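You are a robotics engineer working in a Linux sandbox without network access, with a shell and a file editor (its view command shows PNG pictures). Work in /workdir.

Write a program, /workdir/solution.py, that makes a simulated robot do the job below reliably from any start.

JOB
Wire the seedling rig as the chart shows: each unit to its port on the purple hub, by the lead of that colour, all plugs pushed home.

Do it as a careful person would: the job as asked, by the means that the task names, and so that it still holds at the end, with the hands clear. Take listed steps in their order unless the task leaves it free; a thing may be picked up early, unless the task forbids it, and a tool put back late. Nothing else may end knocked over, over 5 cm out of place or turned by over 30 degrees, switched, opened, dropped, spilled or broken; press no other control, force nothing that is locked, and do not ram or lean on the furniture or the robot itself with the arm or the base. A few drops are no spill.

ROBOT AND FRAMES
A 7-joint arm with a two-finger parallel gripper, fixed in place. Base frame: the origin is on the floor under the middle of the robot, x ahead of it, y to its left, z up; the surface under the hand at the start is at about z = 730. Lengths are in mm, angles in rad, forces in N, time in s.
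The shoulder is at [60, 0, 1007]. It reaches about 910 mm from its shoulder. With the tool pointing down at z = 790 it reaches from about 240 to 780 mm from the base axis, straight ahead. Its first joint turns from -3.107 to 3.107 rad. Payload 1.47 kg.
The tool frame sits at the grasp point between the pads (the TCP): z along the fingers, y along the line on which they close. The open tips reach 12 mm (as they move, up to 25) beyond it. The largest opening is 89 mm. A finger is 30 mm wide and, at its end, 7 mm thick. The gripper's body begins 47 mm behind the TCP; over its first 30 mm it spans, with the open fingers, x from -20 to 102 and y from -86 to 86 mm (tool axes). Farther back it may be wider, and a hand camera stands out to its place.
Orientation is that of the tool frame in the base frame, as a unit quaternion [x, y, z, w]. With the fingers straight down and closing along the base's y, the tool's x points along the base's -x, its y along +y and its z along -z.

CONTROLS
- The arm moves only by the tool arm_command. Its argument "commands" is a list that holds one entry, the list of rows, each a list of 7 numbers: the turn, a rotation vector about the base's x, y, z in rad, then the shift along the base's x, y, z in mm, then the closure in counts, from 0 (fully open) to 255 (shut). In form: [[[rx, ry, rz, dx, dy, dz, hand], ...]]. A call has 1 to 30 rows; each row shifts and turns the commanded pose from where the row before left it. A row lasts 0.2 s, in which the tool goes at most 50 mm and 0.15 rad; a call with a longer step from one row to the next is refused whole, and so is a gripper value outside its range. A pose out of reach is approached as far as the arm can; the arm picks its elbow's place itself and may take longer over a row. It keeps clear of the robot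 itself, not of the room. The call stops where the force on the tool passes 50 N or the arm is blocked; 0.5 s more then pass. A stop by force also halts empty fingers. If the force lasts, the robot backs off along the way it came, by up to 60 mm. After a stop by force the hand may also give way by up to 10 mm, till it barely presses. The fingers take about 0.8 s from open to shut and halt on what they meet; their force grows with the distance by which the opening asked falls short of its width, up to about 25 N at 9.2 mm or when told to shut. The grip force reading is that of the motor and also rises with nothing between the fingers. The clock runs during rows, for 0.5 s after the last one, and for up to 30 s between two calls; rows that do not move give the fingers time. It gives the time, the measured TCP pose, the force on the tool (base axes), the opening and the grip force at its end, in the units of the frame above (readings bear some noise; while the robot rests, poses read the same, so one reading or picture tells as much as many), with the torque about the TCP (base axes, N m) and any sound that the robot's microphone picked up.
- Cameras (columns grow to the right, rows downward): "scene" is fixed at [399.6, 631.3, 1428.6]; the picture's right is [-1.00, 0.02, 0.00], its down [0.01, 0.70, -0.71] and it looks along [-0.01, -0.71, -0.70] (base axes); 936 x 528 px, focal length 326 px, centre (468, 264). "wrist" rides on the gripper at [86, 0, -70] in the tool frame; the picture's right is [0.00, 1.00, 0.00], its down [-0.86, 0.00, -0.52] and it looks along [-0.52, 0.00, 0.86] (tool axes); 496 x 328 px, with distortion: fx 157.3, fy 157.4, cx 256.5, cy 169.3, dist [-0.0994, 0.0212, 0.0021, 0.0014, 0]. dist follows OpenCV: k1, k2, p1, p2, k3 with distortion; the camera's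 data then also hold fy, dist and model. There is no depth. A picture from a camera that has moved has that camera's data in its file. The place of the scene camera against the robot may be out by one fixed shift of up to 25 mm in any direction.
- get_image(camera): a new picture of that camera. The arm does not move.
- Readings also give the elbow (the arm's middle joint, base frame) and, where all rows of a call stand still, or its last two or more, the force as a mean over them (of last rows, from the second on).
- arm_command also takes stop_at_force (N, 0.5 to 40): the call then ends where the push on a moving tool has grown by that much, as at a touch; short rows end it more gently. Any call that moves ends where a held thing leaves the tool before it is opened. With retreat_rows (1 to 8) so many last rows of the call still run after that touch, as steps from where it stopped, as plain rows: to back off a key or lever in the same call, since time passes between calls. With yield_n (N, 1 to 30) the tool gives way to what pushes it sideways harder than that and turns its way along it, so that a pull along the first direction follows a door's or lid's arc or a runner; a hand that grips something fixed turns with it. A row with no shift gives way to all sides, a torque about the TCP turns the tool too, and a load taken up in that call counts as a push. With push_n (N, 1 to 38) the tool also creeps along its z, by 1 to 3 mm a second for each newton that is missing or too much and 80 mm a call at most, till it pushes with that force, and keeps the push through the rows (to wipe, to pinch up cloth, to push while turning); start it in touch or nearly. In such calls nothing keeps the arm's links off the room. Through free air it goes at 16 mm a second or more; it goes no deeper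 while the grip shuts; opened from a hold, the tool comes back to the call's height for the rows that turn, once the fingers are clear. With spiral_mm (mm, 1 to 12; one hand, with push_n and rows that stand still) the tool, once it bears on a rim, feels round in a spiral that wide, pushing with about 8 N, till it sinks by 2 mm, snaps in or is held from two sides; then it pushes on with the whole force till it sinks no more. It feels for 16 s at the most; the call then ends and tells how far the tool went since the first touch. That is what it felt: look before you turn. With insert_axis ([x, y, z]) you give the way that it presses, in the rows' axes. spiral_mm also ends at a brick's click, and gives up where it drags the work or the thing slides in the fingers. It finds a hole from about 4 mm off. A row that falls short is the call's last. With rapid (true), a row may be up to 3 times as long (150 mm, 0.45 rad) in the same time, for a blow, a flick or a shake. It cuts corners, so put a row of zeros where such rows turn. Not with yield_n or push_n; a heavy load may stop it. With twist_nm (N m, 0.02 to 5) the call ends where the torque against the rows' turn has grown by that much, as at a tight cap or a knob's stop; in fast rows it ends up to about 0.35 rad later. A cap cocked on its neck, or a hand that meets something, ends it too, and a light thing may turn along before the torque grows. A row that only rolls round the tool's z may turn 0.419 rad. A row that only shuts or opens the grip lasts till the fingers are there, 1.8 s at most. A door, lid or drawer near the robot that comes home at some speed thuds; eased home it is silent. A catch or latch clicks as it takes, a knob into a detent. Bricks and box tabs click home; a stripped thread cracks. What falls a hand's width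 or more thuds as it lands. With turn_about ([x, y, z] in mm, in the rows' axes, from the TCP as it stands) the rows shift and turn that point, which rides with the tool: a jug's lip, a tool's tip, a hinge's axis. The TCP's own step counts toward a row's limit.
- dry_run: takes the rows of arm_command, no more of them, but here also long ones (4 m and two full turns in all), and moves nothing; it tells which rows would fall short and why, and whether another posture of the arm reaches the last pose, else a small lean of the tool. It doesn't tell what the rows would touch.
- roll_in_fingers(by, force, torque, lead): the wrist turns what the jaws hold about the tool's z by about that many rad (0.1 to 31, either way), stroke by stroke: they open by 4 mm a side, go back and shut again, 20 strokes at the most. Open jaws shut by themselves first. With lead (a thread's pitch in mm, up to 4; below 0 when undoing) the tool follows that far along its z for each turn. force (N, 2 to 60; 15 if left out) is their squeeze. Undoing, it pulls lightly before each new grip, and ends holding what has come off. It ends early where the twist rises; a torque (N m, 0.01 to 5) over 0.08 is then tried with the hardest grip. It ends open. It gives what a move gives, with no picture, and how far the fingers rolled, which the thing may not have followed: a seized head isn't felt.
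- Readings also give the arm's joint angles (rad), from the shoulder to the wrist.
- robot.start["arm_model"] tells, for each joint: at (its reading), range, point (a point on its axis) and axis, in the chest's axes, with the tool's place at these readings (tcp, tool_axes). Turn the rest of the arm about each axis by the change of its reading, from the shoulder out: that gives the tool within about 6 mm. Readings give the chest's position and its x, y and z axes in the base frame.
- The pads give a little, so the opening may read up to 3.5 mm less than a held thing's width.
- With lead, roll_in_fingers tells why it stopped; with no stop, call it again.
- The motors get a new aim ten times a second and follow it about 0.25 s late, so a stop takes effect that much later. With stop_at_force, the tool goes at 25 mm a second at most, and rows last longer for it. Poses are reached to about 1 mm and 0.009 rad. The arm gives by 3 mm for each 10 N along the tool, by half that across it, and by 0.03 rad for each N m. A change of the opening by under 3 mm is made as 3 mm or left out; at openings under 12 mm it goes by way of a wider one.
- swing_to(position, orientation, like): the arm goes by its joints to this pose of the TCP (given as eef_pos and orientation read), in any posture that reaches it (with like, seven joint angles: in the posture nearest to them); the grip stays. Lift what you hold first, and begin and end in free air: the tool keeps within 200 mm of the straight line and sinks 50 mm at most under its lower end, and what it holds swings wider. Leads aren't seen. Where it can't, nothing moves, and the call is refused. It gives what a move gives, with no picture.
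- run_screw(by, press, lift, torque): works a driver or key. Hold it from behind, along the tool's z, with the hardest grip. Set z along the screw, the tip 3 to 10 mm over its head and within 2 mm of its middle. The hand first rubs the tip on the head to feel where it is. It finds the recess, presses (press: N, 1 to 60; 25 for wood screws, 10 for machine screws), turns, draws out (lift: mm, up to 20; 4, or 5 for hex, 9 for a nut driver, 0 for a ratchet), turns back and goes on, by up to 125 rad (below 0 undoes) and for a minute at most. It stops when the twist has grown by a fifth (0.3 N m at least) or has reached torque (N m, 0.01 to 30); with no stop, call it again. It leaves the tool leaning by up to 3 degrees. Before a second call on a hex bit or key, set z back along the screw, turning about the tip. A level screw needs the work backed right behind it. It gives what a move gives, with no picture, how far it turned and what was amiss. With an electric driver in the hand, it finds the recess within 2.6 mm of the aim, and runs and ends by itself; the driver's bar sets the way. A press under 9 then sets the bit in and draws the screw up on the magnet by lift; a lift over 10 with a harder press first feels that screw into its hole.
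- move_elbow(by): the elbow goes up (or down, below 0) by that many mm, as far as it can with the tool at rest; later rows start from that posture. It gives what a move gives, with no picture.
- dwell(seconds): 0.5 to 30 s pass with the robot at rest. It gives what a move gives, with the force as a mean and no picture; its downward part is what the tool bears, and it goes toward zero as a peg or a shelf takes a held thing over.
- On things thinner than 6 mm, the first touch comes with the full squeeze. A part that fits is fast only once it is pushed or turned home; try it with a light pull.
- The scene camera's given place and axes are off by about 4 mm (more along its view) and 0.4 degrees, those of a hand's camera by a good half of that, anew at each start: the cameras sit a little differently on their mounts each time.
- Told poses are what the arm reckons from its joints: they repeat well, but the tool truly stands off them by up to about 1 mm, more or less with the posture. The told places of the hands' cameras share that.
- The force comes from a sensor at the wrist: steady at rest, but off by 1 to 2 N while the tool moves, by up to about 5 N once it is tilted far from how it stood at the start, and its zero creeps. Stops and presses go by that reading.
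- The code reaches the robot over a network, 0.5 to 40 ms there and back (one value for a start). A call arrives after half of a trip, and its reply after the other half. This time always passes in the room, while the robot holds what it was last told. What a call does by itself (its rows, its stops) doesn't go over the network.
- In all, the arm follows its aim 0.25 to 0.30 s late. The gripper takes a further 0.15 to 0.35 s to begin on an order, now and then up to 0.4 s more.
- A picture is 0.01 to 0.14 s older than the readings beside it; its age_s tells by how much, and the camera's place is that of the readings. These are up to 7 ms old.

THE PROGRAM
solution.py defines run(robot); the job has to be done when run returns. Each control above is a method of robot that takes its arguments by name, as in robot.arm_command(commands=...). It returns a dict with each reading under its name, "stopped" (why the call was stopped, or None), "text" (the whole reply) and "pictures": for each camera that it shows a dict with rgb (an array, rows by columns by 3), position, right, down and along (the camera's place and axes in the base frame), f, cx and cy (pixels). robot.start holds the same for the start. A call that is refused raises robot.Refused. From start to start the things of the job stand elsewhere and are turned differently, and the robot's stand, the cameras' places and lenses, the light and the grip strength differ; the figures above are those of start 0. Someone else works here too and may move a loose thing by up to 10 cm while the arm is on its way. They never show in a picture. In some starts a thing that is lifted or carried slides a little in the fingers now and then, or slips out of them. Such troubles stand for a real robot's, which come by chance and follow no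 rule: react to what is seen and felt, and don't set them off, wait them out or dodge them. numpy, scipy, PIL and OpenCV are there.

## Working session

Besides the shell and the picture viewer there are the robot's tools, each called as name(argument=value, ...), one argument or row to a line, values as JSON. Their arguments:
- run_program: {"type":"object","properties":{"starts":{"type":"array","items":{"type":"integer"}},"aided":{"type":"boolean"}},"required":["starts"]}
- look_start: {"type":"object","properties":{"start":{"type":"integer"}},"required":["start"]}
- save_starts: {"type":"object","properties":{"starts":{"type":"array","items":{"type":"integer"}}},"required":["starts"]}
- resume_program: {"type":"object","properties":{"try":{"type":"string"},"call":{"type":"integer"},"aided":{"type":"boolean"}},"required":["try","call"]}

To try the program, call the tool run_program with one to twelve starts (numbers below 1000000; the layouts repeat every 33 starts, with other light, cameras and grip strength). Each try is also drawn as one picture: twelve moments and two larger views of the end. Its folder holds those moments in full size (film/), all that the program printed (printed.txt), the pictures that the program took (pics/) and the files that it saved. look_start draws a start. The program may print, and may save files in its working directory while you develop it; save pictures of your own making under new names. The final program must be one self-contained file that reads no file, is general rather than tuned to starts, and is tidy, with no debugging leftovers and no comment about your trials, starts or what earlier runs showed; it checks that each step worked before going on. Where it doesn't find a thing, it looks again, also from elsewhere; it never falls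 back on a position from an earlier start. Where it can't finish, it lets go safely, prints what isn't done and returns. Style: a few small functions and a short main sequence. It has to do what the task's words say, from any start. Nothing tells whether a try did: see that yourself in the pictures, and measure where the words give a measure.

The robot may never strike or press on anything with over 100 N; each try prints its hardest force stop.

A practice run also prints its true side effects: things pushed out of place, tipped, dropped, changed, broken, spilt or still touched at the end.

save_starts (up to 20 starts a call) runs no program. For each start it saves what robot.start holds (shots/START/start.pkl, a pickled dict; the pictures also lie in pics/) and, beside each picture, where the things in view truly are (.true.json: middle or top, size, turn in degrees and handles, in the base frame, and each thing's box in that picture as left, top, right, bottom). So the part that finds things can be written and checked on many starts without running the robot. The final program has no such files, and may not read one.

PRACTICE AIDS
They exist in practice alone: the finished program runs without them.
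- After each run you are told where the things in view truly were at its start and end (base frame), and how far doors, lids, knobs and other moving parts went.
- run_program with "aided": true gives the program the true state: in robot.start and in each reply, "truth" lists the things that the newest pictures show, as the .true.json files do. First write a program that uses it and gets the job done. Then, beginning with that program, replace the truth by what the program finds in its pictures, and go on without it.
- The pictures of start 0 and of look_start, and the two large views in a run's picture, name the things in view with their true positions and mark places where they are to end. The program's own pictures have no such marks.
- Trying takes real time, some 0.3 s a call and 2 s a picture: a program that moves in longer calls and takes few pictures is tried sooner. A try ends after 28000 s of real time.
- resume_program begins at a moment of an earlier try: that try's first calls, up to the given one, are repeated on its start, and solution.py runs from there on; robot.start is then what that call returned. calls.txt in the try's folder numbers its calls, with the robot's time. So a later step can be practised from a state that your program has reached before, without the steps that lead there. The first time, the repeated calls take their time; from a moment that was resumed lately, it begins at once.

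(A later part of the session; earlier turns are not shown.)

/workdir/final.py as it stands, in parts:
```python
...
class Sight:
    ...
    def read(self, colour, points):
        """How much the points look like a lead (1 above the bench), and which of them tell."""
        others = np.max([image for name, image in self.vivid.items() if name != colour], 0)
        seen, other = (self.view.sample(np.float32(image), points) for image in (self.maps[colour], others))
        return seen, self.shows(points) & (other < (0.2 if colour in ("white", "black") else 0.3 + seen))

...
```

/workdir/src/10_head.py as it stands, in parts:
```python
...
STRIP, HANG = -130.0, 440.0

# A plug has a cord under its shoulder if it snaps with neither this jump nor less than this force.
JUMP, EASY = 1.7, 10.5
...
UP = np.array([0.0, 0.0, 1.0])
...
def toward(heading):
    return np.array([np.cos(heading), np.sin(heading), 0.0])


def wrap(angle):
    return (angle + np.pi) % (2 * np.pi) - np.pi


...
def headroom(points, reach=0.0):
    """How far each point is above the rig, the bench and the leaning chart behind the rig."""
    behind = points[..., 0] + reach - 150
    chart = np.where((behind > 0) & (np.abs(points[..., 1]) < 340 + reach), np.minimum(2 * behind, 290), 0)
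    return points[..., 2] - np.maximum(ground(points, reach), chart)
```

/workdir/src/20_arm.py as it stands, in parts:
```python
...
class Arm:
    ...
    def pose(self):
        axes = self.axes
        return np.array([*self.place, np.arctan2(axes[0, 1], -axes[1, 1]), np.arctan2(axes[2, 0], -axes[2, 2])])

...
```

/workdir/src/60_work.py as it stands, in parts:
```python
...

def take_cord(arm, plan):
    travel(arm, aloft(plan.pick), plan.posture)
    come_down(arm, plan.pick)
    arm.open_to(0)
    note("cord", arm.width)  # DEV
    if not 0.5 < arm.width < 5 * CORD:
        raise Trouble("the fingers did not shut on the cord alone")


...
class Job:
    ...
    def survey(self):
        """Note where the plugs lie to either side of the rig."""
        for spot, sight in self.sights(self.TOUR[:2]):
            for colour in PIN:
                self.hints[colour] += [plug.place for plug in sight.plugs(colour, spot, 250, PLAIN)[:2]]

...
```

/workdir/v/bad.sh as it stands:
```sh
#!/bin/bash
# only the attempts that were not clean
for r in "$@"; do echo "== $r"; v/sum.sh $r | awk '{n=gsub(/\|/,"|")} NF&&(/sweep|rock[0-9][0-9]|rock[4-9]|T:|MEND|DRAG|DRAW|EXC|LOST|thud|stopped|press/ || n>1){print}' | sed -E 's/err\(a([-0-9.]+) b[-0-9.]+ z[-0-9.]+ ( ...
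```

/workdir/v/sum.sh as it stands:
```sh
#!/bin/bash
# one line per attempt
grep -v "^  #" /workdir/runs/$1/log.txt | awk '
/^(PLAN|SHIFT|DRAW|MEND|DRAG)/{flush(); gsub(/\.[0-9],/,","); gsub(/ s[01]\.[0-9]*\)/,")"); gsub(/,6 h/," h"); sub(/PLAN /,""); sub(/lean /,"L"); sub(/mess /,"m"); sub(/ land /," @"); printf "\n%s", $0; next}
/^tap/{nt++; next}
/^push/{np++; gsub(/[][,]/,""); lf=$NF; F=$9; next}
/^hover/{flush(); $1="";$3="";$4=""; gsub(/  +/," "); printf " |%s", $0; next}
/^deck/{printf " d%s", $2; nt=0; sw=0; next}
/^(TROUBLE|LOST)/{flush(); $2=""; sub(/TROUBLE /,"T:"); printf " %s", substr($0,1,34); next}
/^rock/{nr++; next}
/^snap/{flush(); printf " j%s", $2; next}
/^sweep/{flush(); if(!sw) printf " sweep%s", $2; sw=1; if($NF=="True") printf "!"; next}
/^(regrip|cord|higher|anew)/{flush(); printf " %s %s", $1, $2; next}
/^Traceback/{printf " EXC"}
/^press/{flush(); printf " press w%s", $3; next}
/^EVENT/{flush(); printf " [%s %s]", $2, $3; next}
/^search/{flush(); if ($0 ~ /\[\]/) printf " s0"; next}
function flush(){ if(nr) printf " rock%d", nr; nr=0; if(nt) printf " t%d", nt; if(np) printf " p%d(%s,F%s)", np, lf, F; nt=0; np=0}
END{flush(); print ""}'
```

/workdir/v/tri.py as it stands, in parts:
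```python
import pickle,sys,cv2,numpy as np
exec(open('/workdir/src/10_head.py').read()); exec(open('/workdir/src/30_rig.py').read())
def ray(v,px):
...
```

```bash
cd /workdir && awk 'length>120{print FNR": "$0}' final.py; python - <<'P'
import ast,re,collections
s=open('/workdir/final.py').read(); t=ast.parse(s)
names=collections.Counter(re.findall(r'[A-Za-z_]\w*',re.sub(r'""".*?"""|#.*?\n','\n',s,flags=re.S)))
for n in ast.walk(t):
    if isinstance(n,(ast.FunctionDef,ast.ClassDef)) and names[n.name]<2: print('unused',n.name)
    if isinstance(n,ast.FunctionDef):
        st={x.id for x in ast.walk(n) if isinstance(x,ast.Name) and isinstance(x.ctx,ast.Store)}|{a.arg for a in n.args.args}
        ld={x.id for x in ast.walk(n) if isinstance(x,ast.Name) and isinstance(x.ctx,ast.Load)}
        if st-ld-{'_','self'}: print(n.name,st-ld)
        if n.end_lineno-n.lineno>24: print('long',n.name,n.end_lineno-n.lineno)
        if not ast.get_docstring(n) and n.end_lineno-n.lineno>4: print('nodoc',n.name)
for n in t.body:
    if isinstance(n,ast.Assign):
        for x in ast.walk(n.targets[0]):
            if isinstance(x,ast.Name) and names[x.id]<2: print('unused const',x.id)
P
```

```text
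198:         clear = (headroom(hand, 4).min(1) > 8) & (headroom(wrist, 50).min(1) > 70) & (points[:, 3, 2] > self.shoulder[2])
580:         points = np.array([[place + a * toward(heading) + b * toward(heading + np.pi / 2) for a in ahead] for b in aside])
632:         bump *= tells & (x > -200) & (x < 155) & (np.abs(y - 20) < 580) & (np.hypot(x - centre[0], y - centre[1]) < reach)
715:         turns = [wrap(np.pi + sign * skew - pose[3]) + laps * np.pi for skew in skews for sign in (-1, 1) for laps in (-2, 0, 2)]
911:         for x, lean, heading in itertools.product((STRIP, STRIP + 30), (0.0, pose[4]), (pose[3], np.pi / 2, -np.pi / 2)):
1076:     """Press on a plug that stands in a socket, with the fingertips behind its body. Tells whether it snapped in freely."""
1100:     TOUR = [(-80, 300), (-80, -300), (-90, 0), (60, 320), (60, -320), (-100, 160), (-100, -160), (-60, 470), (-60, -450)]
1155:         return min(spots, key=lambda spot: abs(spot[1]) / 150 + sum(np.linalg.norm(spot - place) < 75 for place in others))
long measure_rig 27
nodoc take_cord
unused run
nodoc run
nodoc __init__
nodoc __init__
nodoc ways
nodoc ways
nodoc ways
```

```bash
cd /workdir && python - <<'P'
def sub(p, pairs):
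    s=open(p).read()
    for a,b in pairs:
        assert s.count(a)==1,(p,a,s.count(a))
        s=s.replace(a,b)
    open(p,'w').write(s)
sub('src/20_arm.py',[('''        clear = (headroom(hand, 4).min(1) > 8) & (headroom(wrist, 50).min(1) > 70) & (points[:, 3, 2] > self.shoulder[2])
''','''        clear = (headroom(hand, 4).min(1) > 8) & (headroom(wrist, 50).min(1) > 70)
        clear &= points[:, 3, 2] > self.shoulder[2]
''')])
sub('src/40_see.py',[('''        points = np.array([[place + a * toward(heading) + b * toward(heading + np.pi / 2) for a in ahead] for b in aside])
        points[..., 2] -= 3
''','''        along, across = toward(heading), toward(heading + np.pi / 2)
        points = np.array([[place + a * along + b * across - 3 * UP for a in ahead] for b in aside])
'''),
('''        bump *= tells & (x > -200) & (x < 155) & (np.abs(y - 20) < 580) & (np.hypot(x - centre[0], y - centre[1]) < reach)
''','''        on_bench = (x > -200) & (x < 155) & (np.abs(y - 20) < 580)
        bump *= tells & on_bench & (np.hypot(x - centre[0], y - centre[1]) < reach)
''')])
sub('src/50_plan.py',[('''        turns = [wrap(np.pi + sign * skew - pose[3]) + laps * np.pi for skew in skews for sign in (-1, 1) for laps in (-2, 0, 2)]
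''','''        turns = [wrap(np.pi + sign * skew - pose[3]) + 2 * np.pi * laps
                 for skew, sign, laps in itertools.product(skews, (-1, 1), (-1, 0, 1))]
''')])
sub('src/60_work.py',[('''        for x, lean, heading in itertools.product((STRIP, STRIP + 30), (0.0, pose[4]), (pose[3], np.pi / 2, -np.pi / 2)):
''','''        headings = (pose[3], np.pi / 2, -np.pi / 2)
        for x, lean, heading in itertools.product((STRIP, STRIP + 30), (0.0, pose[4]), headings):
'''),
('''    """Press on a plug that stands in a socket, with the fingertips behind its body. Tells whether it snapped in freely."""
''','''    """Press on a plug that stands in a socket, with the fingertips behind its body.
    Tells whether it snapped in freely."""
'''),
('''    TOUR = [(-80, 300), (-80, -300), (-90, 0), (60, 320), (60, -320), (-100, 160), (-100, -160), (-60, 470), (-60, -450)]

''',''),
('''        return min(spots, key=lambda spot: abs(spot[1]) / 150 + sum(np.linalg.norm(spot - place) < 75 for place in others))
''','''        crowd = lambda spot: sum(np.linalg.norm(spot - place) < 75 for place in others)
        return min(spots, key=lambda spot: abs(spot[1]) / 150 + crowd(spot))
'''),
('''def take_cord(arm, plan):
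''','''def take_cord(arm, plan):
    """Pinch up a lying cord as planned."""
'''),
])
s=open('src/60_work.py').read().replace('self.TOUR','TOUR'); open('src/60_work.py','w').write(s)
sub('src/10_head.py',[('''# A plug has a cord under''','''# The spots of the bench over which loose plugs are looked for.
TOUR = [(-80, 300), (-80, -300), (-90, 0), (60, 320), (60, -320), (-100, 160), (-100, -160), (-60, 470), (-60, -450)]

# A plug has a cord under''')])
P
./b.sh; awk 'length>120{print FNR": "$0}' final.py; rm -rf src_v8; cp -r src src_v8
```

```text
1319 final.py
```

run_program(
  starts=[108,109,110,111,112,113,114,116,120,133,150,156],
)

```text
start 108: the program ran to its end; ended at 1427 s after 1094 calls; force stops 0; side effects: none; picture: runs/028_start108/film.png
truly, at the start (base frame, mm): red lead middle [220.0, 585.0, 732.0]; red plug middle [119.0, 515.0, 736.0], turned 134.0 degrees; red plug middle [145.0, 487.0, 736.0], turned 134.0 degrees; yellow lead middle [727.0, 352.0, 732.0]; yellow plug middle [650.0, 255.0, 736.0], turned 156.0 degrees; yellow plug middle [685.0, 239.0, 736.0], turned 156.0 degrees; blue lead middle [799.0, 112.0, 732.0]; blue plug middle [687.0, 60.0, 736.0], turned 124.0 degrees; blue plug middle [708.0, 29.0, 736.0], turned 124.0 degrees; green lead middle [195.0, 681.0, 732.0]; green plug middle [100.0, 604.0, 736.0], turned 136.0 degrees; green plug middle [127.0, 577.0, 736.0], turned 138.0 degrees; black lead middle [200.0, 754.0, 734.0]; black plug middle [79.0, 726.0, 736.0], turned 112.0 degrees; black plug middle [99.0, 692.0, 736.0], turned 112.0 degrees; white lead middle [667.0, 149.0, 732.0]
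truly, at the end (base frame, mm): red lead middle [409.0, 499.0, 798.0]; red plug middle [421.0, 432.0, 781.0], turned 97.0 degrees; red plug middle [374.0, 607.0, 781.0], turned 175.0 degrees; yellow lead middle [359.0, 546.0, 791.0]; yellow plug middle [425.0, 556.0, 781.0], turned 125.0 degrees; yellow plug middle [359.0, 494.0, 781.0], turned 97.0 degrees; blue lead middle [476.0, 433.0, 796.0]; blue plug middle [453.0, 400.0, 781.0], turned 116.0 degrees; blue plug middle [476.0, 506.0, 781.0], turned -53.0 degrees; green lead middle [464.0, 416.0, 798.0]; green plug middle [527.0, 455.0, 781.0], turned -130.0 degrees; green plug middle [390.0, 462.0, 781.0], turned 98.0 degrees; black lead middle [523.0, 376.0, 794.0]; black plug middle [578.0, 404.0, 783.0], turned 4.0 degrees; black plug middle [515.0, 338.0, 783.0], turned 159.0 degrees; white lead middle [559.0, 373.0, 797.0]
All twelve plugs are home.

start 109: the program ran to its end; ended at 1268 s after 881 calls; force stops 0; side effects: none; picture: runs/028_start109/film.png
truly, at the start (base frame, mm): red lead middle [453.0, 233.0, 732.0]; red plug middle [339.0, 263.0, 736.0], turned 72.0 degrees; red plug middle [327.0, 227.0, 736.0], turned 72.0 degrees; yellow lead middle [399.0, -250.0, 732.0]; yellow plug middle [315.0, -162.0, 736.0], turned 85.0 degrees; yellow plug middle [311.0, -200.0, 736.0], turned 85.0 degrees; blue lead middle [510.0, -454.0, 733.0]; blue plug middle [390.0, -426.0, 736.0], turned 84.0 degrees; blue plug middle [388.0, -464.0, 736.0], turned 86.0 degrees; green lead middle [488.0, 374.0, 732.0]; green plug middle [366.0, 350.0, 736.0], turned 110.0 degrees; green plug middle [379.0, 314.0, 736.0], turned 110.0 degrees; black lead middle [597.0, 459.0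, 732.0]; black plug middle [477.0, 476.0, 736.0], turned 91.0 degrees; black plug middle [478.0, 438.0, 736.0], turned 91.0 degrees; white lead middle [398.0, -382.0, 732.0]
truly, at the end (base frame, mm): red lead middle [514.0, 88.0, 782.0]; red plug middle [544.0, 165.0, 781.0], turned -54.0 degrees; red plug middle [453.0, 7.0, 781.0], turned 63.0 degrees; yellow lead middle [488.0, 118.0, 789.0]; yellow plug middle [544.0, 93.0, 781.0], turned 112.0 degrees; yellow plug middle [453.0, 95.0, 781.0], turned 136.0 degrees; blue lead middle [565.0, -11.0, 794.0]; blue plug middle [453.0, -37.0, 781.0], turned 116.0 degrees; blue plug middle [544.0, 21.0, 781.0], turned 68.0 degrees; green lead middle [543.0, -9.0, 797.0]; green plug middle [544.0, -51.0, 781.0], turned 92.0 degrees; green plug middle [453.0, 51.0, 781.0], turned 58.0 degrees; black lead middle [493.0, -112.0, 794.0]; black plug middle [453.0, -125.0, 783.0], turned -121.0 degrees; black plug middle [544.0, -123.0, 783.0], turned 140.0 degrees; white lead middle [510.0, -77.0, 801.0]
All twelve plugs are home.

start 110: the program ran to its end; ended at 994 s after 792 calls; force stops 0; side effects: none; picture: runs/028_start110/film.png
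truly, at the start (base frame, mm): red lead middle [303.0, 401.0, 754.0]; red plug middle [235.0, 316.0, 736.0], turned 148.0 degrees; red plug middle [267.0, 296.0, 736.0], turned 148.0 degrees; yellow lead middle [559.0, 68.0, 732.0]; yellow plug middle [449.0, 90.0, 736.0], turned 137.0 degrees; yellow plug middle [477.0, 64.0, 736.0], turned 137.0 degrees; blue lead middle [805.0, 111.0, 734.0]; blue plug middle [764.0, -5.0, 736.0], turned 165.0 degrees; blue plug middle [800.0, -13.0, 736.0], turned 170.0 degrees; green lead middle [218.0, 491.0, 732.0]; green plug middle [106.0, 440.0, 736.0], turned 124.0 degrees; green plug middle [127.0, 408.0, 736.0], turned 124.0 degrees; black lead middle [164.0, 703.0, 732.0]; black plug middle [100.0, 600.0, 736.0], turned 157.0 degrees; black plug middle [135.0, 585.0, 736.0], turned 157.0 degrees; white lead middle [724.0, 53.0, 732.0]
truly, at the end (base frame, mm): red lead middle [419.0, 396.0, 804.0]; red plug middle [374.0, 466.0, 781.0], turned 139.0 degrees; red plug middle [421.0, 290.0, 781.0], turned 64.0 degrees; yellow lead middle [371.0, 382.0, 786.0]; yellow plug middle [425.0, 415.0, 781.0], turned 159.0 degrees; yellow plug middle [359.0, 352.0, 781.0], turned 164.0 degrees; blue lead middle [506.0, 359.0, 806.0]; blue plug middle [453.0, 259.0, 781.0], turned 170.0 degrees; blue plug middle [476.0, 364.0, 781.0], turned 116.0 degrees; green lead middle [485.0, 373.0, 776.0]; green plug middle [390.0, 321.0, 781.0], turned 102.0 degrees; green plug middle [527.0, 313.0, 781.0], turned -74.0 degrees; black lead middle [540.0, 201.0, 804.0]; black plug middle [515.0, 196.0, 783.0], turned 168.0 degrees; black plug middle [578.0, 262.0, 783.0], turned 107.0 degrees; white lead middle [554.0, 235.0, 808.0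]
All twelve plugs are home.

start 111: the program ran to its end; ended at 1109 s after 841 calls; force stops 0; side effects: none; picture: runs/028_start111/film.png
truly, at the start (base frame, mm): red lead middle [191.0, 448.0, 732.0]; red plug middle [156.0, 332.0, 736.0], turned 167.0 degrees; red plug middle [193.0, 323.0, 736.0], turned 167.0 degrees; yellow lead middle [508.0, 184.0, 752.0]; yellow plug middle [467.0, 84.0, 736.0], turned 155.0 degrees; yellow plug middle [501.0, 68.0, 736.0], turned 155.0 degrees; blue lead middle [608.0, 42.0, 732.0]; blue plug middle [564.0, -74.0, 736.0], turned 169.0 degrees; blue plug middle [602.0, -81.0, 736.0], turned 168.0 degrees; green lead middle [152.0, 570.0, 732.0]; green plug middle [63.0, 485.0, 736.0], turned 142.0 degrees; green plug middle [93.0, 462.0, 736.0], turned 142.0 degrees; black lead middle [116.0, 665.0, 732.0]; black plug middle [9.0, 608.0, 736.0], turned 127.0 degrees; black plug middle [32.0, 577.0, 736.0], turned 127.0 degrees; white lead middle [646.0, 105.0, 734.0]
truly, at the end (base frame, mm): red lead middle [422.0, 441.0, 803.0]; red plug middle [339.0, 501.0, 781.0], turned 125.0 degrees; red plug middle [386.0, 325.0, 781.0], turned 167.0 degrees; yellow lead middle [317.0, 449.0, 778.0]; yellow plug middle [390.0, 450.0, 781.0], turned 164.0 degrees; yellow plug middle [324.0, 387.0, 781.0], turned 166.0 degrees; blue lead middle [408.0, 376.0, 790.0]; blue plug middle [417.0, 294.0, 781.0], turned 166.0 degrees; blue plug middle [441.0, 400.0, 781.0], turned 92.0 degrees; green lead middle [463.0, 377.0, 798.0]; green plug middle [492.0, 348.0, 781.0], turned 137.0 degrees; green plug middle [355.0, 356.0, 781.0], turned 104.0 degrees; black lead middle [514.0, 264.0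, 795.0]; black plug middle [479.0, 232.0, 783.0], turned 106.0 degrees; black plug middle [543.0, 297.0, 784.0], turned -104.0 degrees; white lead middle [527.0, 264.0, 799.0]
All twelve plugs are home.

start 112: the program ran to its end; ended at 1216 s after 1003 calls; force stops 0; side effects: none; picture: runs/028_start112/film.png
truly, at the start (base frame, mm): red lead middle [222.0, 434.0, 738.0]; red plug middle [176.0, 321.0, 736.0], turned 167.0 degrees; red plug middle [213.0, 312.0, 736.0], turned 167.0 degrees; yellow lead middle [605.0, 143.0, 732.0]; yellow plug middle [509.0, 66.0, 736.0], turned 138.0 degrees; yellow plug middle [537.0, 41.0, 736.0], turned 138.0 degrees; blue lead middle [767.0, 40.0, 732.0]; blue plug middle [671.0, -37.0, 736.0], turned 138.0 degrees; blue plug middle [699.0, -62.0, 736.0], turned 138.0 degrees; green lead middle [206.0, 544.0, 732.0]; green plug middle [88.0, 506.0, 736.0], turned 117.0 degrees; green plug middle [105.0, 472.0, 736.0], turned 117.0 degrees; black lead middle [80.0, 576.0, 732.0]; black plug middle [-33.0, 534.0, 736.0], turned 119.0 degrees; black plug middle [-15.0, 501.0, 736.0], turned 119.0 degrees; white lead middle [677.0, 103.0, 732.0]
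truly, at the end (base frame, mm): red lead middle [354.0, 414.0, 791.0]; red plug middle [339.0, 501.0, 781.0], turned 51.0 degrees; red plug middle [386.0, 325.0, 781.0], turned 162.0 degrees; yellow lead middle [343.0, 457.0, 804.0]; yellow plug middle [390.0, 450.0, 781.0], turned -5.0 degrees; yellow plug middle [324.0, 387.0, 781.0], turned 166.0 degrees; blue lead middle [473.0, 392.0, 810.0]; blue plug middle [417.0, 294.0, 781.0], turned 170.0 degrees; blue plug middle [440.0, 399.0, 781.0], turned 133.0 degrees; green lead middle [465.0, 377.0, 795.0]; green plug middle [491.0, 348.0, 781.0], turned 123.0 degrees; green plug middle [355.0, 356.0, 781.0], turned 96.0 degrees; black lead middle [504.0, 246.0, 805.0]; black plug middle [542.0, 298.0, 783.0], turned -118.0 degrees; black plug middle [479.0, 232.0, 783.0], turned 103.0 degrees; white lead middle [524.0, 267.0, 796.0]
All twelve plugs are home.

start 113: the program ran to its end; ended at 1956 s after 1412 calls; force stops 1, the hardest at 70 N; side effects: none; picture: runs/028_start113/film.png
truly, at the start (base frame, mm): red lead middle [395.0, 68.0, 732.0]; red plug middle [335.0, 35.0, 736.0], turned 59.0 degrees; red plug middle [315.0, 2.0, 736.0], turned 59.0 degrees; yellow lead middle [439.0, -370.0, 740.0]; yellow plug middle [321.0, -355.0, 736.0], turned 92.0 degrees; yellow plug middle [323.0, -393.0, 736.0], turned 92.0 degrees; blue lead middle [438.0, -621.0, 732.0]; blue plug middle [316.0, -602.0, 736.0], turned 90.0 degrees; blue plug middle [316.0, -640.0, 736.0], turned 90.0 degrees; green lead middle [450.0, 190.0, 732.0]; green plug middle [329.0, 162.0, 736.0], turned 112.0 degrees; green plug middle [343.0, 127.0, 736.0], turned 112.0 degrees; black lead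 middle [584.0, 341.0, 732.0]; black plug middle [464.0, 328.0, 736.0], turned 105.0 degrees; black plug middle [474.0, 291.0, 736.0], turned 105.0 degrees; white lead middle [469.0, -473.0, 732.0]
truly, at the end (base frame, mm): red lead middle [526.0, -113.0, 824.0]; red plug middle [453.0, -143.0, 781.0], turned -115.0 degrees; red plug middle [544.0, 15.0, 781.0], turned 175.0 degrees; yellow lead middle [487.0, -21.0, 786.0]; yellow plug middle [544.0, -57.0, 781.0], turned 93.0 degrees; yellow plug middle [453.0, -55.0, 781.0], turned 107.0 degrees; blue lead middle [493.0, -182.0, 804.0]; blue plug middle [453.0, -187.0, 781.0], turned 102.0 degrees; blue plug middle [544.0, -129.0, 781.0], turned -154.0 degrees; green lead middle [542.0, -148.0, 787.0]; green plug middle [453.0, -99.0, 781.0], turned 66.0 degrees; green plug middle [544.0, -201.0, 781.0], turned -69.0 degrees; black lead middle [463.0, -290.0, 797.0]; black plug middle [544.0, -273.0, 783.0], turned -128.0 degrees; black plug middle [453.0, -275.0, 783.0], turned 58.0 degrees; white lead middle [482.0, -281.0, 796.0]
All twelve plugs are home.

start 114: the program ran to its end; ended at 1388 s after 1106 calls; force stops 0; side effects: none; picture: runs/028_start114/film.png
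truly, at the start (base frame, mm): red lead middle [117.0, 541.0, 733.0]; red plug middle [77.0, 424.0, 736.0], turned 168.0 degrees; red plug middle [114.0, 418.0, 736.0], turned 170.0 degrees; yellow lead middle [514.0, 150.0, 732.0]; yellow plug middle [408.0, 83.0, 736.0], turned 148.0 degrees; yellow plug middle [440.0, 63.0, 736.0], turned 148.0 degrees; blue lead middle [721.0, 17.0, 732.0]; blue plug middle [610.0, -36.0, 736.0], turned 125.0 degrees; blue plug middle [632.0, -68.0, 736.0], turned 125.0 degrees; green lead middle [77.0, 587.0, 733.0]; green plug middle [-17.0, 504.0, 736.0], turned 139.0 degrees; green plug middle [13.0, 484.0, 736.0], turned 143.0 degrees; black lead middle [182.0, 624.0, 732.0]; black plug middle [84.0, 554.0, 736.0], turned 135.0 degrees; black plug middle [111.0, 527.0, 736.0], turned 136.0 degrees; white lead middle [659.0, 124.0, 732.0]
truly, at the end (base frame, mm): red lead middle [355.0, 450.0, 806.0]; red plug middle [303.0, 537.0, 781.0], turned 156.0 degrees; red plug middle [351.0, 361.0, 781.0], turned 95.0 degrees; yellow lead middle [276.0, 454.0, 802.0]; yellow plug middle [289.0, 423.0, 781.0], turned 173.0 degrees; yellow plug middle [354.0, 486.0, 781.0], turned 10.0 degrees; blue lead middle [409.0, 430.0, 799.0]; blue plug middle [405.0, 435.0, 781.0], turned -17.0 degrees; blue plug middle [382.0, 330.0, 781.0], turned 169.0 degrees; green lead middle [419.0, 431.0, 789.0]; green plug middle [320.0, 392.0, 781.0], turned 95.0 degrees; green plug middle [456.0, 384.0, 781.0], turned -34.0 degrees; black lead middle [521.0, 279.0, 794.0]; black plug middle [507.0, 332.0, 784.0], turned -49.0 degrees; black plug middle [444.0, 267.0, 783.0], turned 118.0 degrees; white lead middle [462.0, 297.0, 791.0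]
All twelve plugs are home.

start 116: the program ran to its end; ended at 2105 s after 1755 calls; force stops 2, the hardest at 57 N; side effects: seedling red lead a is still touched; seedling red lead is still touched; picture: runs/028_start116/film.png
truly, at the start (base frame, mm): red lead middle [429.0, 286.0, 732.0]; red plug middle [319.0, 253.0, 736.0], turned 101.0 degrees; red plug middle [326.0, 216.0, 736.0], turned 101.0 degrees; yellow lead middle [401.0, -198.0, 735.0]; yellow plug middle [332.0, -118.0, 736.0], turned 117.0 degrees; yellow plug middle [350.0, -152.0, 736.0], turned 117.0 degrees; blue lead middle [499.0, -415.0, 732.0]; blue plug middle [378.0, -391.0, 736.0], turned 87.0 degrees; blue plug middle [376.0, -428.0, 736.0], turned 87.0 degrees; green lead middle [597.0, 367.0, 732.0]; green plug middle [489.0, 409.0, 736.0], turned 62.0 degrees; green plug middle [471.0, 375.0, 736.0], turned 62.0 degrees; black lead middle [573.0, 442.0, 732.0]; black plug middle [463.0, 492.0, 736.0], turned 75.0 degrees; black plug middle [453.0, 455.0, 736.0], turned 75.0 degrees; white lead middle [476.0, -258.0, 732.0]
truly, at the end (base frame, mm): red lead middle [395.0, 15.0, 775.0]; red plug middle [448.0, 56.0, 795.0], turned 43.0 degrees; red plug middle [328.0, -108.0, 736.0], turned -28.0 degrees; yellow lead middle [470.0, 147.0, 793.0]; yellow plug middle [453.0, 145.0, 781.0], turned 137.0 degrees; yellow plug middle [544.0, 143.0, 781.0], turned 118.0 degrees; blue lead middle [562.0, 34.0, 797.0]; blue plug middle [453.0, 13.0, 781.0], turned 119.0 degrees; blue plug middle [544.0, 71.0, 781.0], turned 86.0 degrees; green lead middle [439.0, 21.0, 790.0]; green plug middle [453.0, 101.0, 781.0], turned -124.0 degrees; green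 plug middle [544.0, -1.0, 781.0], turned -49.0 degrees; black lead middle [491.0, -114.0, 794.0]; black plug middle [453.0, -75.0, 783.0], turned 139.0 degrees; white lead middle [476.0, -104.0, 780.0]; white plug middle [453.0, -31.0, 783.0], turned 131.0 degrees
EXC

start 120: the program ran to its end; ended at 1071 s after 833 calls; force stops 1, the hardest at 50 N; side effects: none; picture: runs/028_start120/film.png
truly, at the start (base frame, mm): red lead middle [343.0, 346.0, 761.0]; red plug middle [227.0, 336.0, 736.0], turned 110.0 degrees; red plug middle [239.0, 301.0, 736.0], turned 110.0 degrees; yellow lead middle [738.0, 195.0, 732.0]; yellow plug middle [656.0, 105.0, 736.0], turned 154.0 degrees; yellow plug middle [690.0, 88.0, 736.0], turned 154.0 degrees; blue lead middle [688.0, -32.0, 732.0]; blue plug middle [628.0, -140.0, 736.0], turned 160.0 degrees; blue plug middle [663.0, -153.0, 736.0], turned 160.0 degrees; green lead middle [253.0, 478.0, 732.0]; green plug middle [139.0, 430.0, 736.0], turned 122.0 degrees; green plug middle [159.0, 398.0, 736.0], turned 122.0 degrees; black lead middle [163.0, 589.0, 732.0]; black plug middle [68.0, 514.0, 736.0], turned 138.0 degrees; black plug middle [96.0, 488.0, 736.0], turned 138.0 degrees; white lead middle [644.0, 39.0, 733.0]
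truly, at the end (base frame, mm): red lead middle [419.0, 352.0, 803.0]; red plug middle [421.0, 290.0, 781.0], turned 108.0 degrees; red plug middle [374.0, 466.0, 781.0], turned -135.0 degrees; yellow lead middle [389.0, 383.0, 796.0]; yellow plug middle [359.0, 352.0, 781.0], turned 162.0 degrees; yellow plug middle [425.0, 415.0, 781.0], turned -5.0 degrees; blue lead middle [514.0, 355.0, 798.0]; blue plug middle [476.0, 364.0, 781.0], turned 78.0 degrees; blue plug middle [453.0, 259.0, 781.0], turned 168.0 degrees; green lead middle [494.0, 374.0, 789.0]; green plug middle [390.0, 321.0, 781.0], turned 104.0 degrees; green plug middle [527.0, 313.0, 781.0], turned 137.0 degrees; black lead middle [539.0, 234.0, 800.0]; black plug middle [515.0, 196.0, 783.0], turned 122.0 degrees; black plug middle [578.0, 263.0, 784.0], turned -60.0 degrees; white lead middle [564.0, 242.0, 803.0]
All twelve plugs are home.

start 133: the program ran to its end; ended at 1380 s after 1123 calls; force stops 1, the hardest at 50 N; side effects: none; picture: runs/028_start133/film.png
truly, at the start (base frame, mm): red lead middle [202.0, 557.0, 732.0]; red plug middle [186.0, 477.0, 736.0], turned 123.0 degrees; red plug middle [207.0, 446.0, 736.0], turned 123.0 degrees; yellow lead middle [535.0, 264.0, 738.0]; yellow plug middle [411.0, 278.0, 736.0], turned 102.0 degrees; yellow plug middle [419.0, 240.0, 736.0], turned 101.0 degrees; blue lead middle [689.0, 175.0, 732.0]; blue plug middle [634.0, 64.0, 736.0], turned 163.0 degrees; blue plug middle [671.0, 53.0, 736.0], turned 163.0 degrees; green lead middle [218.0, 610.0, 739.0]; green plug middle [123.0, 534.0, 736.0], turned 137.0 degrees; green plug middle [151.0, 509.0, 736.0], turned 137.0 degrees; black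 lead middle [112.0, 702.0, 732.0]; black plug middle [-9.0, 692.0, 736.0], turned 104.0 degrees; black plug middle [0.0, 656.0, 736.0], turned 104.0 degrees; white lead middle [589.0, 284.0, 732.0]
truly, at the end (base frame, mm): red lead middle [345.0, 580.0, 780.0]; red plug middle [339.0, 643.0, 781.0], turned 128.0 degrees; red plug middle [386.0, 467.0, 781.0], turned 111.0 degrees; yellow lead middle [408.0, 522.0, 793.0]; yellow plug middle [324.0, 529.0, 781.0], turned 95.0 degrees; yellow plug middle [390.0, 592.0, 781.0], turned 140.0 degrees; blue lead middle [408.0, 494.0, 813.0]; blue plug middle [417.0, 436.0, 781.0], turned 158.0 degrees; blue plug middle [441.0, 541.0, 781.0], turned 98.0 degrees; green lead middle [415.0, 536.0, 805.0]; green plug middle [491.0, 490.0, 781.0], turned 68.0 degrees; green plug middle [355.0, 498.0, 781.0], turned 161.0 degrees; black lead middle [520.0, 412.0, 792.0]; black plug middle [542.0, 439.0, 783.0], turned -68.0 degrees; black plug middle [479.0, 373.0, 783.0], turned 104.0 degrees; white lead middle [522.0, 401.0, 789.0]
All twelve plugs are home.

start 150: the program ran to its end; ended at 1024 s after 798 calls; force stops 0; side effects: none; picture: runs/028_start150/film.png
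truly, at the start (base frame, mm): red lead middle [409.0, 177.0, 732.0]; red plug middle [302.0, 135.0, 736.0], turned 104.0 degrees; red plug middle [311.0, 98.0, 736.0], turned 104.0 degrees; yellow lead middle [387.0, -279.0, 733.0]; yellow plug middle [320.0, -206.0, 736.0], turned 116.0 degrees; yellow plug middle [337.0, -240.0, 736.0], turned 116.0 degrees; blue lead middle [582.0, -448.0, 732.0]; blue plug middle [459.0, -464.0, 736.0], turned 106.0 degrees; blue plug middle [470.0, -500.0, 736.0], turned 106.0 degrees; green lead middle [522.0, 307.0, 735.0]; green plug middle [395.0, 308.0, 736.0], turned 96.0 degrees; green plug middle [409.0, 265.0, 736.0], turned 98.0 degrees; black lead middle [460.0, 329.0, 733.0]; black plug middle [361.0, 399.0, 736.0], turned 68.0 degrees; black plug middle [346.0, 365.0, 736.0], turned 63.0 degrees; white lead middle [436.0, -434.0, 733.0]
truly, at the end (base frame, mm): red lead middle [549.0, 19.0, 796.0]; red plug middle [544.0, 115.0, 781.0], turned -49.0 degrees; red plug middle [453.0, -43.0, 781.0], turned 105.0 degrees; yellow lead middle [483.0, 62.0, 785.0]; yellow plug middle [544.0, 43.0, 781.0], turned 112.0 degrees; yellow plug middle [453.0, 45.0, 781.0], turned 114.0 degrees; blue lead middle [560.0, -48.0, 800.0]; blue plug middle [453.0, -87.0, 781.0], turned 124.0 degrees; blue plug middle [544.0, -29.0, 781.0], turned -107.0 degrees; green lead middle [550.0, -66.0, 800.0]; green plug middle [544.0, -101.0, 781.0], turned 91.0 degrees; green plug middle [453.0, 1.0, 781.0], turned 49.0 degrees; black lead middle [487.0, -189.0, 801.0]; black plug middle [453.0, -175.0, 783.0], turned -64.0 degrees; black plug middle [543.0, -173.0, 783.0], turned 51.0 degrees; white lead middle [514.0, -185.0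, 790.0]
All twelve plugs are home.

start 156: the program ran to its end; ended at 1594 s after 1305 calls; force stops 0; side effects: none; picture: runs/028_start156/film.png
truly, at the start (base frame, mm): red lead middle [326.0, 449.0, 741.0]; red plug middle [213.0, 442.0, 736.0], turned 103.0 degrees; red plug middle [222.0, 405.0, 736.0], turned 103.0 degrees; yellow lead middle [649.0, 126.0, 732.0]; yellow plug middle [533.0, 80.0, 736.0], turned 133.0 degrees; yellow plug middle [559.0, 52.0, 736.0], turned 133.0 degrees; blue lead middle [735.0, 32.0, 734.0]; blue plug middle [693.0, -84.0, 736.0], turned 172.0 degrees; blue plug middle [728.0, -90.0, 736.0], turned 167.0 degrees; green lead middle [269.0, 551.0, 732.0]; green plug middle [156.0, 501.0, 736.0], turned 123.0 degrees; green plug middle [177.0, 469.0, 736.0], turned 123.0 degrees; black lead middle [306.0, 696.0, 732.0]; black plug middle [188.0, 667.0, 736.0], turned 113.0 degrees; black plug middle [203.0, 632.0, 736.0], turned 113.0 degrees; white lead middle [726.0, 12.0, 734.0]
truly, at the end (base frame, mm): red lead middle [480.0, 451.0, 805.0]; red plug middle [457.0, 325.0, 781.0], turned 104.0 degrees; red plug middle [409.0, 501.0, 781.0], turned 26.0 degrees; yellow lead middle [451.0, 410.0, 783.0]; yellow plug middle [460.0, 450.0, 781.0], turned -104.0 degrees; yellow plug middle [395.0, 387.0, 781.0], turned -175.0 degrees; blue lead middle [508.0, 350.0, 805.0]; blue plug middle [511.0, 400.0, 781.0], turned -51.0 degrees; blue plug middle [488.0, 294.0, 781.0], turned 148.0 degrees; green lead middle [537.0, 377.0, 805.0]; green plug middle [562.0, 349.0, 781.0], turned 121.0 degrees; green plug middle [426.0, 356.0, 781.0], turned 106.0 degrees; black lead middle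 [627.0, 228.0, 791.0]; black plug middle [550.0, 232.0, 783.0], turned 103.0 degrees; black plug middle [613.0, 298.0, 783.0], turned 113.0 degrees; white lead middle [564.0, 279.0, 794.0]
All twelve plugs are home.
```

```bash
cd /workdir; tail -3 runs/028_start116/log.txt | cut -c1-150; W=700 v/bad.sh 028_start116 028_start113; for r in 113 116 120 133; do echo == $r; grep -B5 "EVENT.*limit" runs/028_start$r/log.txt | cut -c1-215; done
```

```text
                                ^^^^^^^^^^^^^^^^^^^^^^^^^^^^^^^^^^
RuntimeError: dev time cap

== 028_start116
MEND B press w5.7 p24(4.7,F31.0)
MEND LIGHT press w5.7 p18(12.6,F31.5)
MEND A press w5.7 p23(4.6,F31.9)
MEND SOIL press w0.0
green TANK (-68,-268 h-2.29) L52 m0.21 @0 T: something lies under the finger
SHIFT green TANK (-133,-210 h-2.29) L17 LOST 
DRAW OUT green B 326.0 True higher 0.5 [pop] | 26  d0.6 t1 p21(2.8,F21.8) rg12.2 p13(5.8,F21.4) | 26  d-0.7 t3 sweep12 rock8 t1 p30(4.2,F20.0) rg12.2 p15(6.1,F20.8) anew  | 26  d-0.9 t3 sweep12 rock8 t6 p31(6.2,F20.5) rg12.2 p11(4.8,F23.6) | 26  d0.5 t1 sweep25!!!! t1 p19(5.3,F21.5) rg12.2 p11(6.4,F21.5) anew  | 26  d0.2 t1 sweep12! t1 p19(5.2,F21.8) rg12.2 p11(6.1,F22.0) | 26  d-0.3 t1 sweep40!! t1 p18(6.4,F21.4) rg12.2 p13(5.7,F21.1) anew  | 26  d2.3 t1 sweep25! t1 p21(5.0,F20.2) rg12.2 p12(5.9,F22.2) press w6.5 p10(10.3,F15.5) [snap] p1(9.9,F16.6) j0.4 s0+ LOST 
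DRAW OUT green B -194.0 True higher 3.0 [pop] | 29  d3.0 t1 p19(4.1,F18.4) [snap] p1(3.5,F19.6) j0.6 rg12.2 [pop] | 29  d0.9 t1 sweep12 t1 p17(6.2,F14.3) [snap] p1(2.9,F8.5) j3.3 rg11.8 p10(5.7,F16.3)
white P1 (-81,-318 h-2.66) L52 @194.0 | 33  d0.5 t1 p11(6.0,F14.8) [snap] p1(2.4,F9.3) j3.6 rg12.2 p7(6.8,F15.6) s0+ LOST 
DRAW OUT white P1 194.0 True higher 0.2 [pop] | 37  d0.4 t1 p13(6.5,F14.9) [snap] p1(2.6,F8.3) j3.9 rg12.2 p10(6.7,F17.0)
black PUMP (-108,237 h1.81) L52 @0 | 47  d-0.0 t1 p13(6.4,F13.9) [snap] p1(2.3,F9.8) j4.2 rg12.2 p10(6.8,F15.6) s0+ LOST 
DRAW OUT red C -238.0 True higher 0.7 [pop] | 50  d0.1 t1 p20(3.5,F21.5) rg12.2 p12(5.6,F21.0) | 50  d-0.7 t1 sweep12 rock1 t3 p20(7.6,F20.7) rg12.2 p14(2.7,F22.2) anew  | 50  d-0.1 EXC EXC
== 028_start113
red SOIL (-106,-243 h-3.03) L52 m0.25 @0 T: something lies under the finger
red SOIL (-127,241 h2.00) L52 @0 | 15  d2.5 rock16 t4 p45(3.5,F21.2) rg12.0 p17(2.7,F22.1) | 15  d6.2 T: the plug sits wrong in the fing [pop,] [thud] LOST 
DRAW OUT red C 282.0 True higher 0.1 T: the fingers did not shut on the
red C (-207,218 h2.20) L58 m0.17 @-238.0 T: the plug doesn't lie where it d
SHIFT red C (-119,197 h2.61) L17 LOST 
DRAG red 24 (-196,367 h-2.62) cord 12.0 T: the fingers did not shut on the
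white P1 (-94,-361 h-2.83) L58 @-326.0 | 38  d3.4 t1 p15(4.6,F20.3) rg12.0 p4(6.3,F7.8) [snap] p1(4.6,F7.7) j1.7 p8(6.7,F16.0) s0+ LOST 
DRAW OUT white P1 194.0 True higher -0.1 [stopped] T: the fingers slid off the plug s0+ LOST 
DRAW OUT white P1 -326.0 True higher 0.3 [pop] | 45  d-8.6 T: the plug sits wrong in the fing
MEND TANK press w5.7 p24(7.2,F30.5)
MEND B press w5.7 p19(12.2,F32.1)
MEND LIGHT press w5.7 p26(4.5,F31.0)
MEND A press w2.3 p17(13.6,F31.2) s0
SHIFT red C (-162,191 h0.24) L-17 LOST 
SHIFT red C (-153,134 h-0.50) L-17 LOST 
DRAG red 84 (-187,94 h-0.26) cord 2.3
== 113
  #209 arm_c 25 {'stop_at_force': 3} t 272.3 real 385 [339.2, 12.8, 770.2] F [0.0, 0.3, 0.2] w 12.0 q [0.54, 0.78, -1.01, 3.04, -1.03, -1.39, -3.06]  
  #210 arm_c 1  t 273.4 real 387 [339.2, 12.8, 770.2] F [0.02, 0.42, 0.19] w 23.5 q [0.54, 0.78, -1.01, 3.04, -1.03, -1.39, -3.06]  
  #211 arm_c 7  t 275.3 real 391 [331.2, 10.2, 894.0] F [0.0, 0.0, 0.1] w 23.5 q [1.27, 0.77, -2.12, 2.98, -1.72, -1.35, -2.48]  
  #212 swing_to REFUSED it found no way there; nothing moved
  #213 swing   t 277.2 real 395 [408.2, 198.5, 1102.2] F [-1.1, 2.8, -0.4] w 23.5 q [1.24, 0.15, -1.45, 2.45, -1.52, -1.54, -2.56] pop, thud the force on the tool passed its limit at 70 N (the readings are from afte
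EVENT #213 pop, thud the force on the tool passed its limit at 70 N (the readings are from after the stop); the commanded pose is now the measured one
== 116
  #310 arm_c 1  t 402.0 real 495 [534.9, 137.7, 802.7] F [2.2, 0.7, 6.0] w 12.2 q [-0.33, 0.41, 0.68, 2.13, 2.54, -0.15, 0.27]  
  #311 arm_c 1  t 402.7 real 496 [535.0, 137.7, 802.7] F [2.3, -0.2, 4.3] w 12.2 q [-0.32, 0.41, 0.67, 2.13, 2.54, -0.16, 0.27]  
  #312 arm_c 1  t 404.3 real 499 [534.7, 137.6, 802.9] F [-0.03, 0.7, 1.68] w 23.6 q [-0.32, 0.41, 0.67, 2.13, 2.54, -0.15, 0.27]  
  #313 arm_c 6  t 406.2 real 501 [520.7, 128.1, 893.9] F [-0.3, 1.1, 1.0] w 23.6 q [-0.87, 0.35, 1.25, 2.09, 2.66, -0.41, 0.12]  
  #314 swing   t 409.0 real 506 [527.7, 303.2, 870.1] F [6.4, -12.8, -6.4] w 25.8 q [0.18, 0.23, 0.39, 2.24, 0.78, 0.27, 0.28]  the force on the tool passed its limit at 57 N (the readings are from after the stop); 
EVENT #314  the force on the tool passed its limit at 57 N (the readings are from after the stop); the commanded pose is now the measured one
  #315 arm_c 5  t 410.6 real 509 [527.4, 300.6, 882.5] F [10.6, -17.5, -17.8] w 25.8 q [0.48, 0.36, 0.11, 1.82, -0.07, 0.95, 1.07]  
  #316 swing   t 411.6 real 511 [535.3, 289.8, 909.1] F [0.9, 0.8, -7.0] w 24.3 q [0.46, 0.27, 0.11, 1.89, -0.1, 0.89, 0.98] pop the force on the tool passed its limit at 54 N (the readings are from after the stop);
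EVENT #316 pop the force on the tool passed its limit at 54 N (the readings are from after the stop); the commanded pose is now the measured one
== 120
  #56 arm_c 1  t 93.4 real 133 [399.0, 284.9, 800.5] F [-1.4, -0.8, 16.0] w 12.0 q [0.75, 0.13, 0.1, 2.62, -2.24, 0.64, -0.4]  
push [-19.15, 34.57, 70.51, 2.59, -0.93] [-1.6, 0.4, 16.2] left 6.3
  #57 arm_c 1  t 94.2 real 134 [398.9, 285.0, 800.1] F [-0.2, -0.9, 16.9] w 12.0 q [0.75, 0.13, 0.1, 2.62, -2.24, 0.65, -0.39]  
push [-19.15, 34.72, 70.11, 2.59, -0.93] [-0.8, -0.5, 17.1] left 6.0
  #58 arm_c 1  t 95.3 real 135 [397.5, 284.1, 797.0] F [0.9, 0.5, 0.2] w 12.0 q [0.75, 0.14, 0.1, 2.62, -2.25, 0.65, -0.39]  stopped in row 1: the force on the tool passed its limit at 50 N (the readings are from af
EVENT #58  stopped in row 1: the force on the tool passed its limit at 50 N (the readings are from after the stop); the commanded pose is now the measured one
== 133
  #694 arm_c 1  t 897.5 real 1136 [571.6, 383.1, 802.2] F [-0.4, -0.9, 13.4] w 12.0 q [0.41, 0.59, 0.24, 1.89, -1.59, 0.34, -1.34]  
push [71.82, -169.41, 72.19, 2.59, -0.69] [-0.9, -0.3, 13.6] left 6.7
  #695 arm_c 1  t 898.3 real 1137 [571.6, 383.4, 802.0] F [-0.8, -1.3, 15.0] w 12.0 q [0.41, 0.59, 0.24, 1.89, -1.59, 0.34, -1.34]  
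push [72.03, -169.19, 71.99, 2.59, -0.69] [-1.5, -0.3, 15.2] left 6.5
  #696 arm_c 1  t 899.3 real 1139 [571.3, 383.2, 799.4] F [1.6, 0.6, 0.8] w 12.0 q [0.41, 0.6, 0.24, 1.89, -1.59, 0.34, -1.34] snap stopped in row 1: the force on the tool passed its limit at 50 N (the readings are 
EVENT #696 snap stopped in row 1: the force on the tool passed its limit at 50 N (the readings are from after the stop); the commanded pose is now the measured one
```

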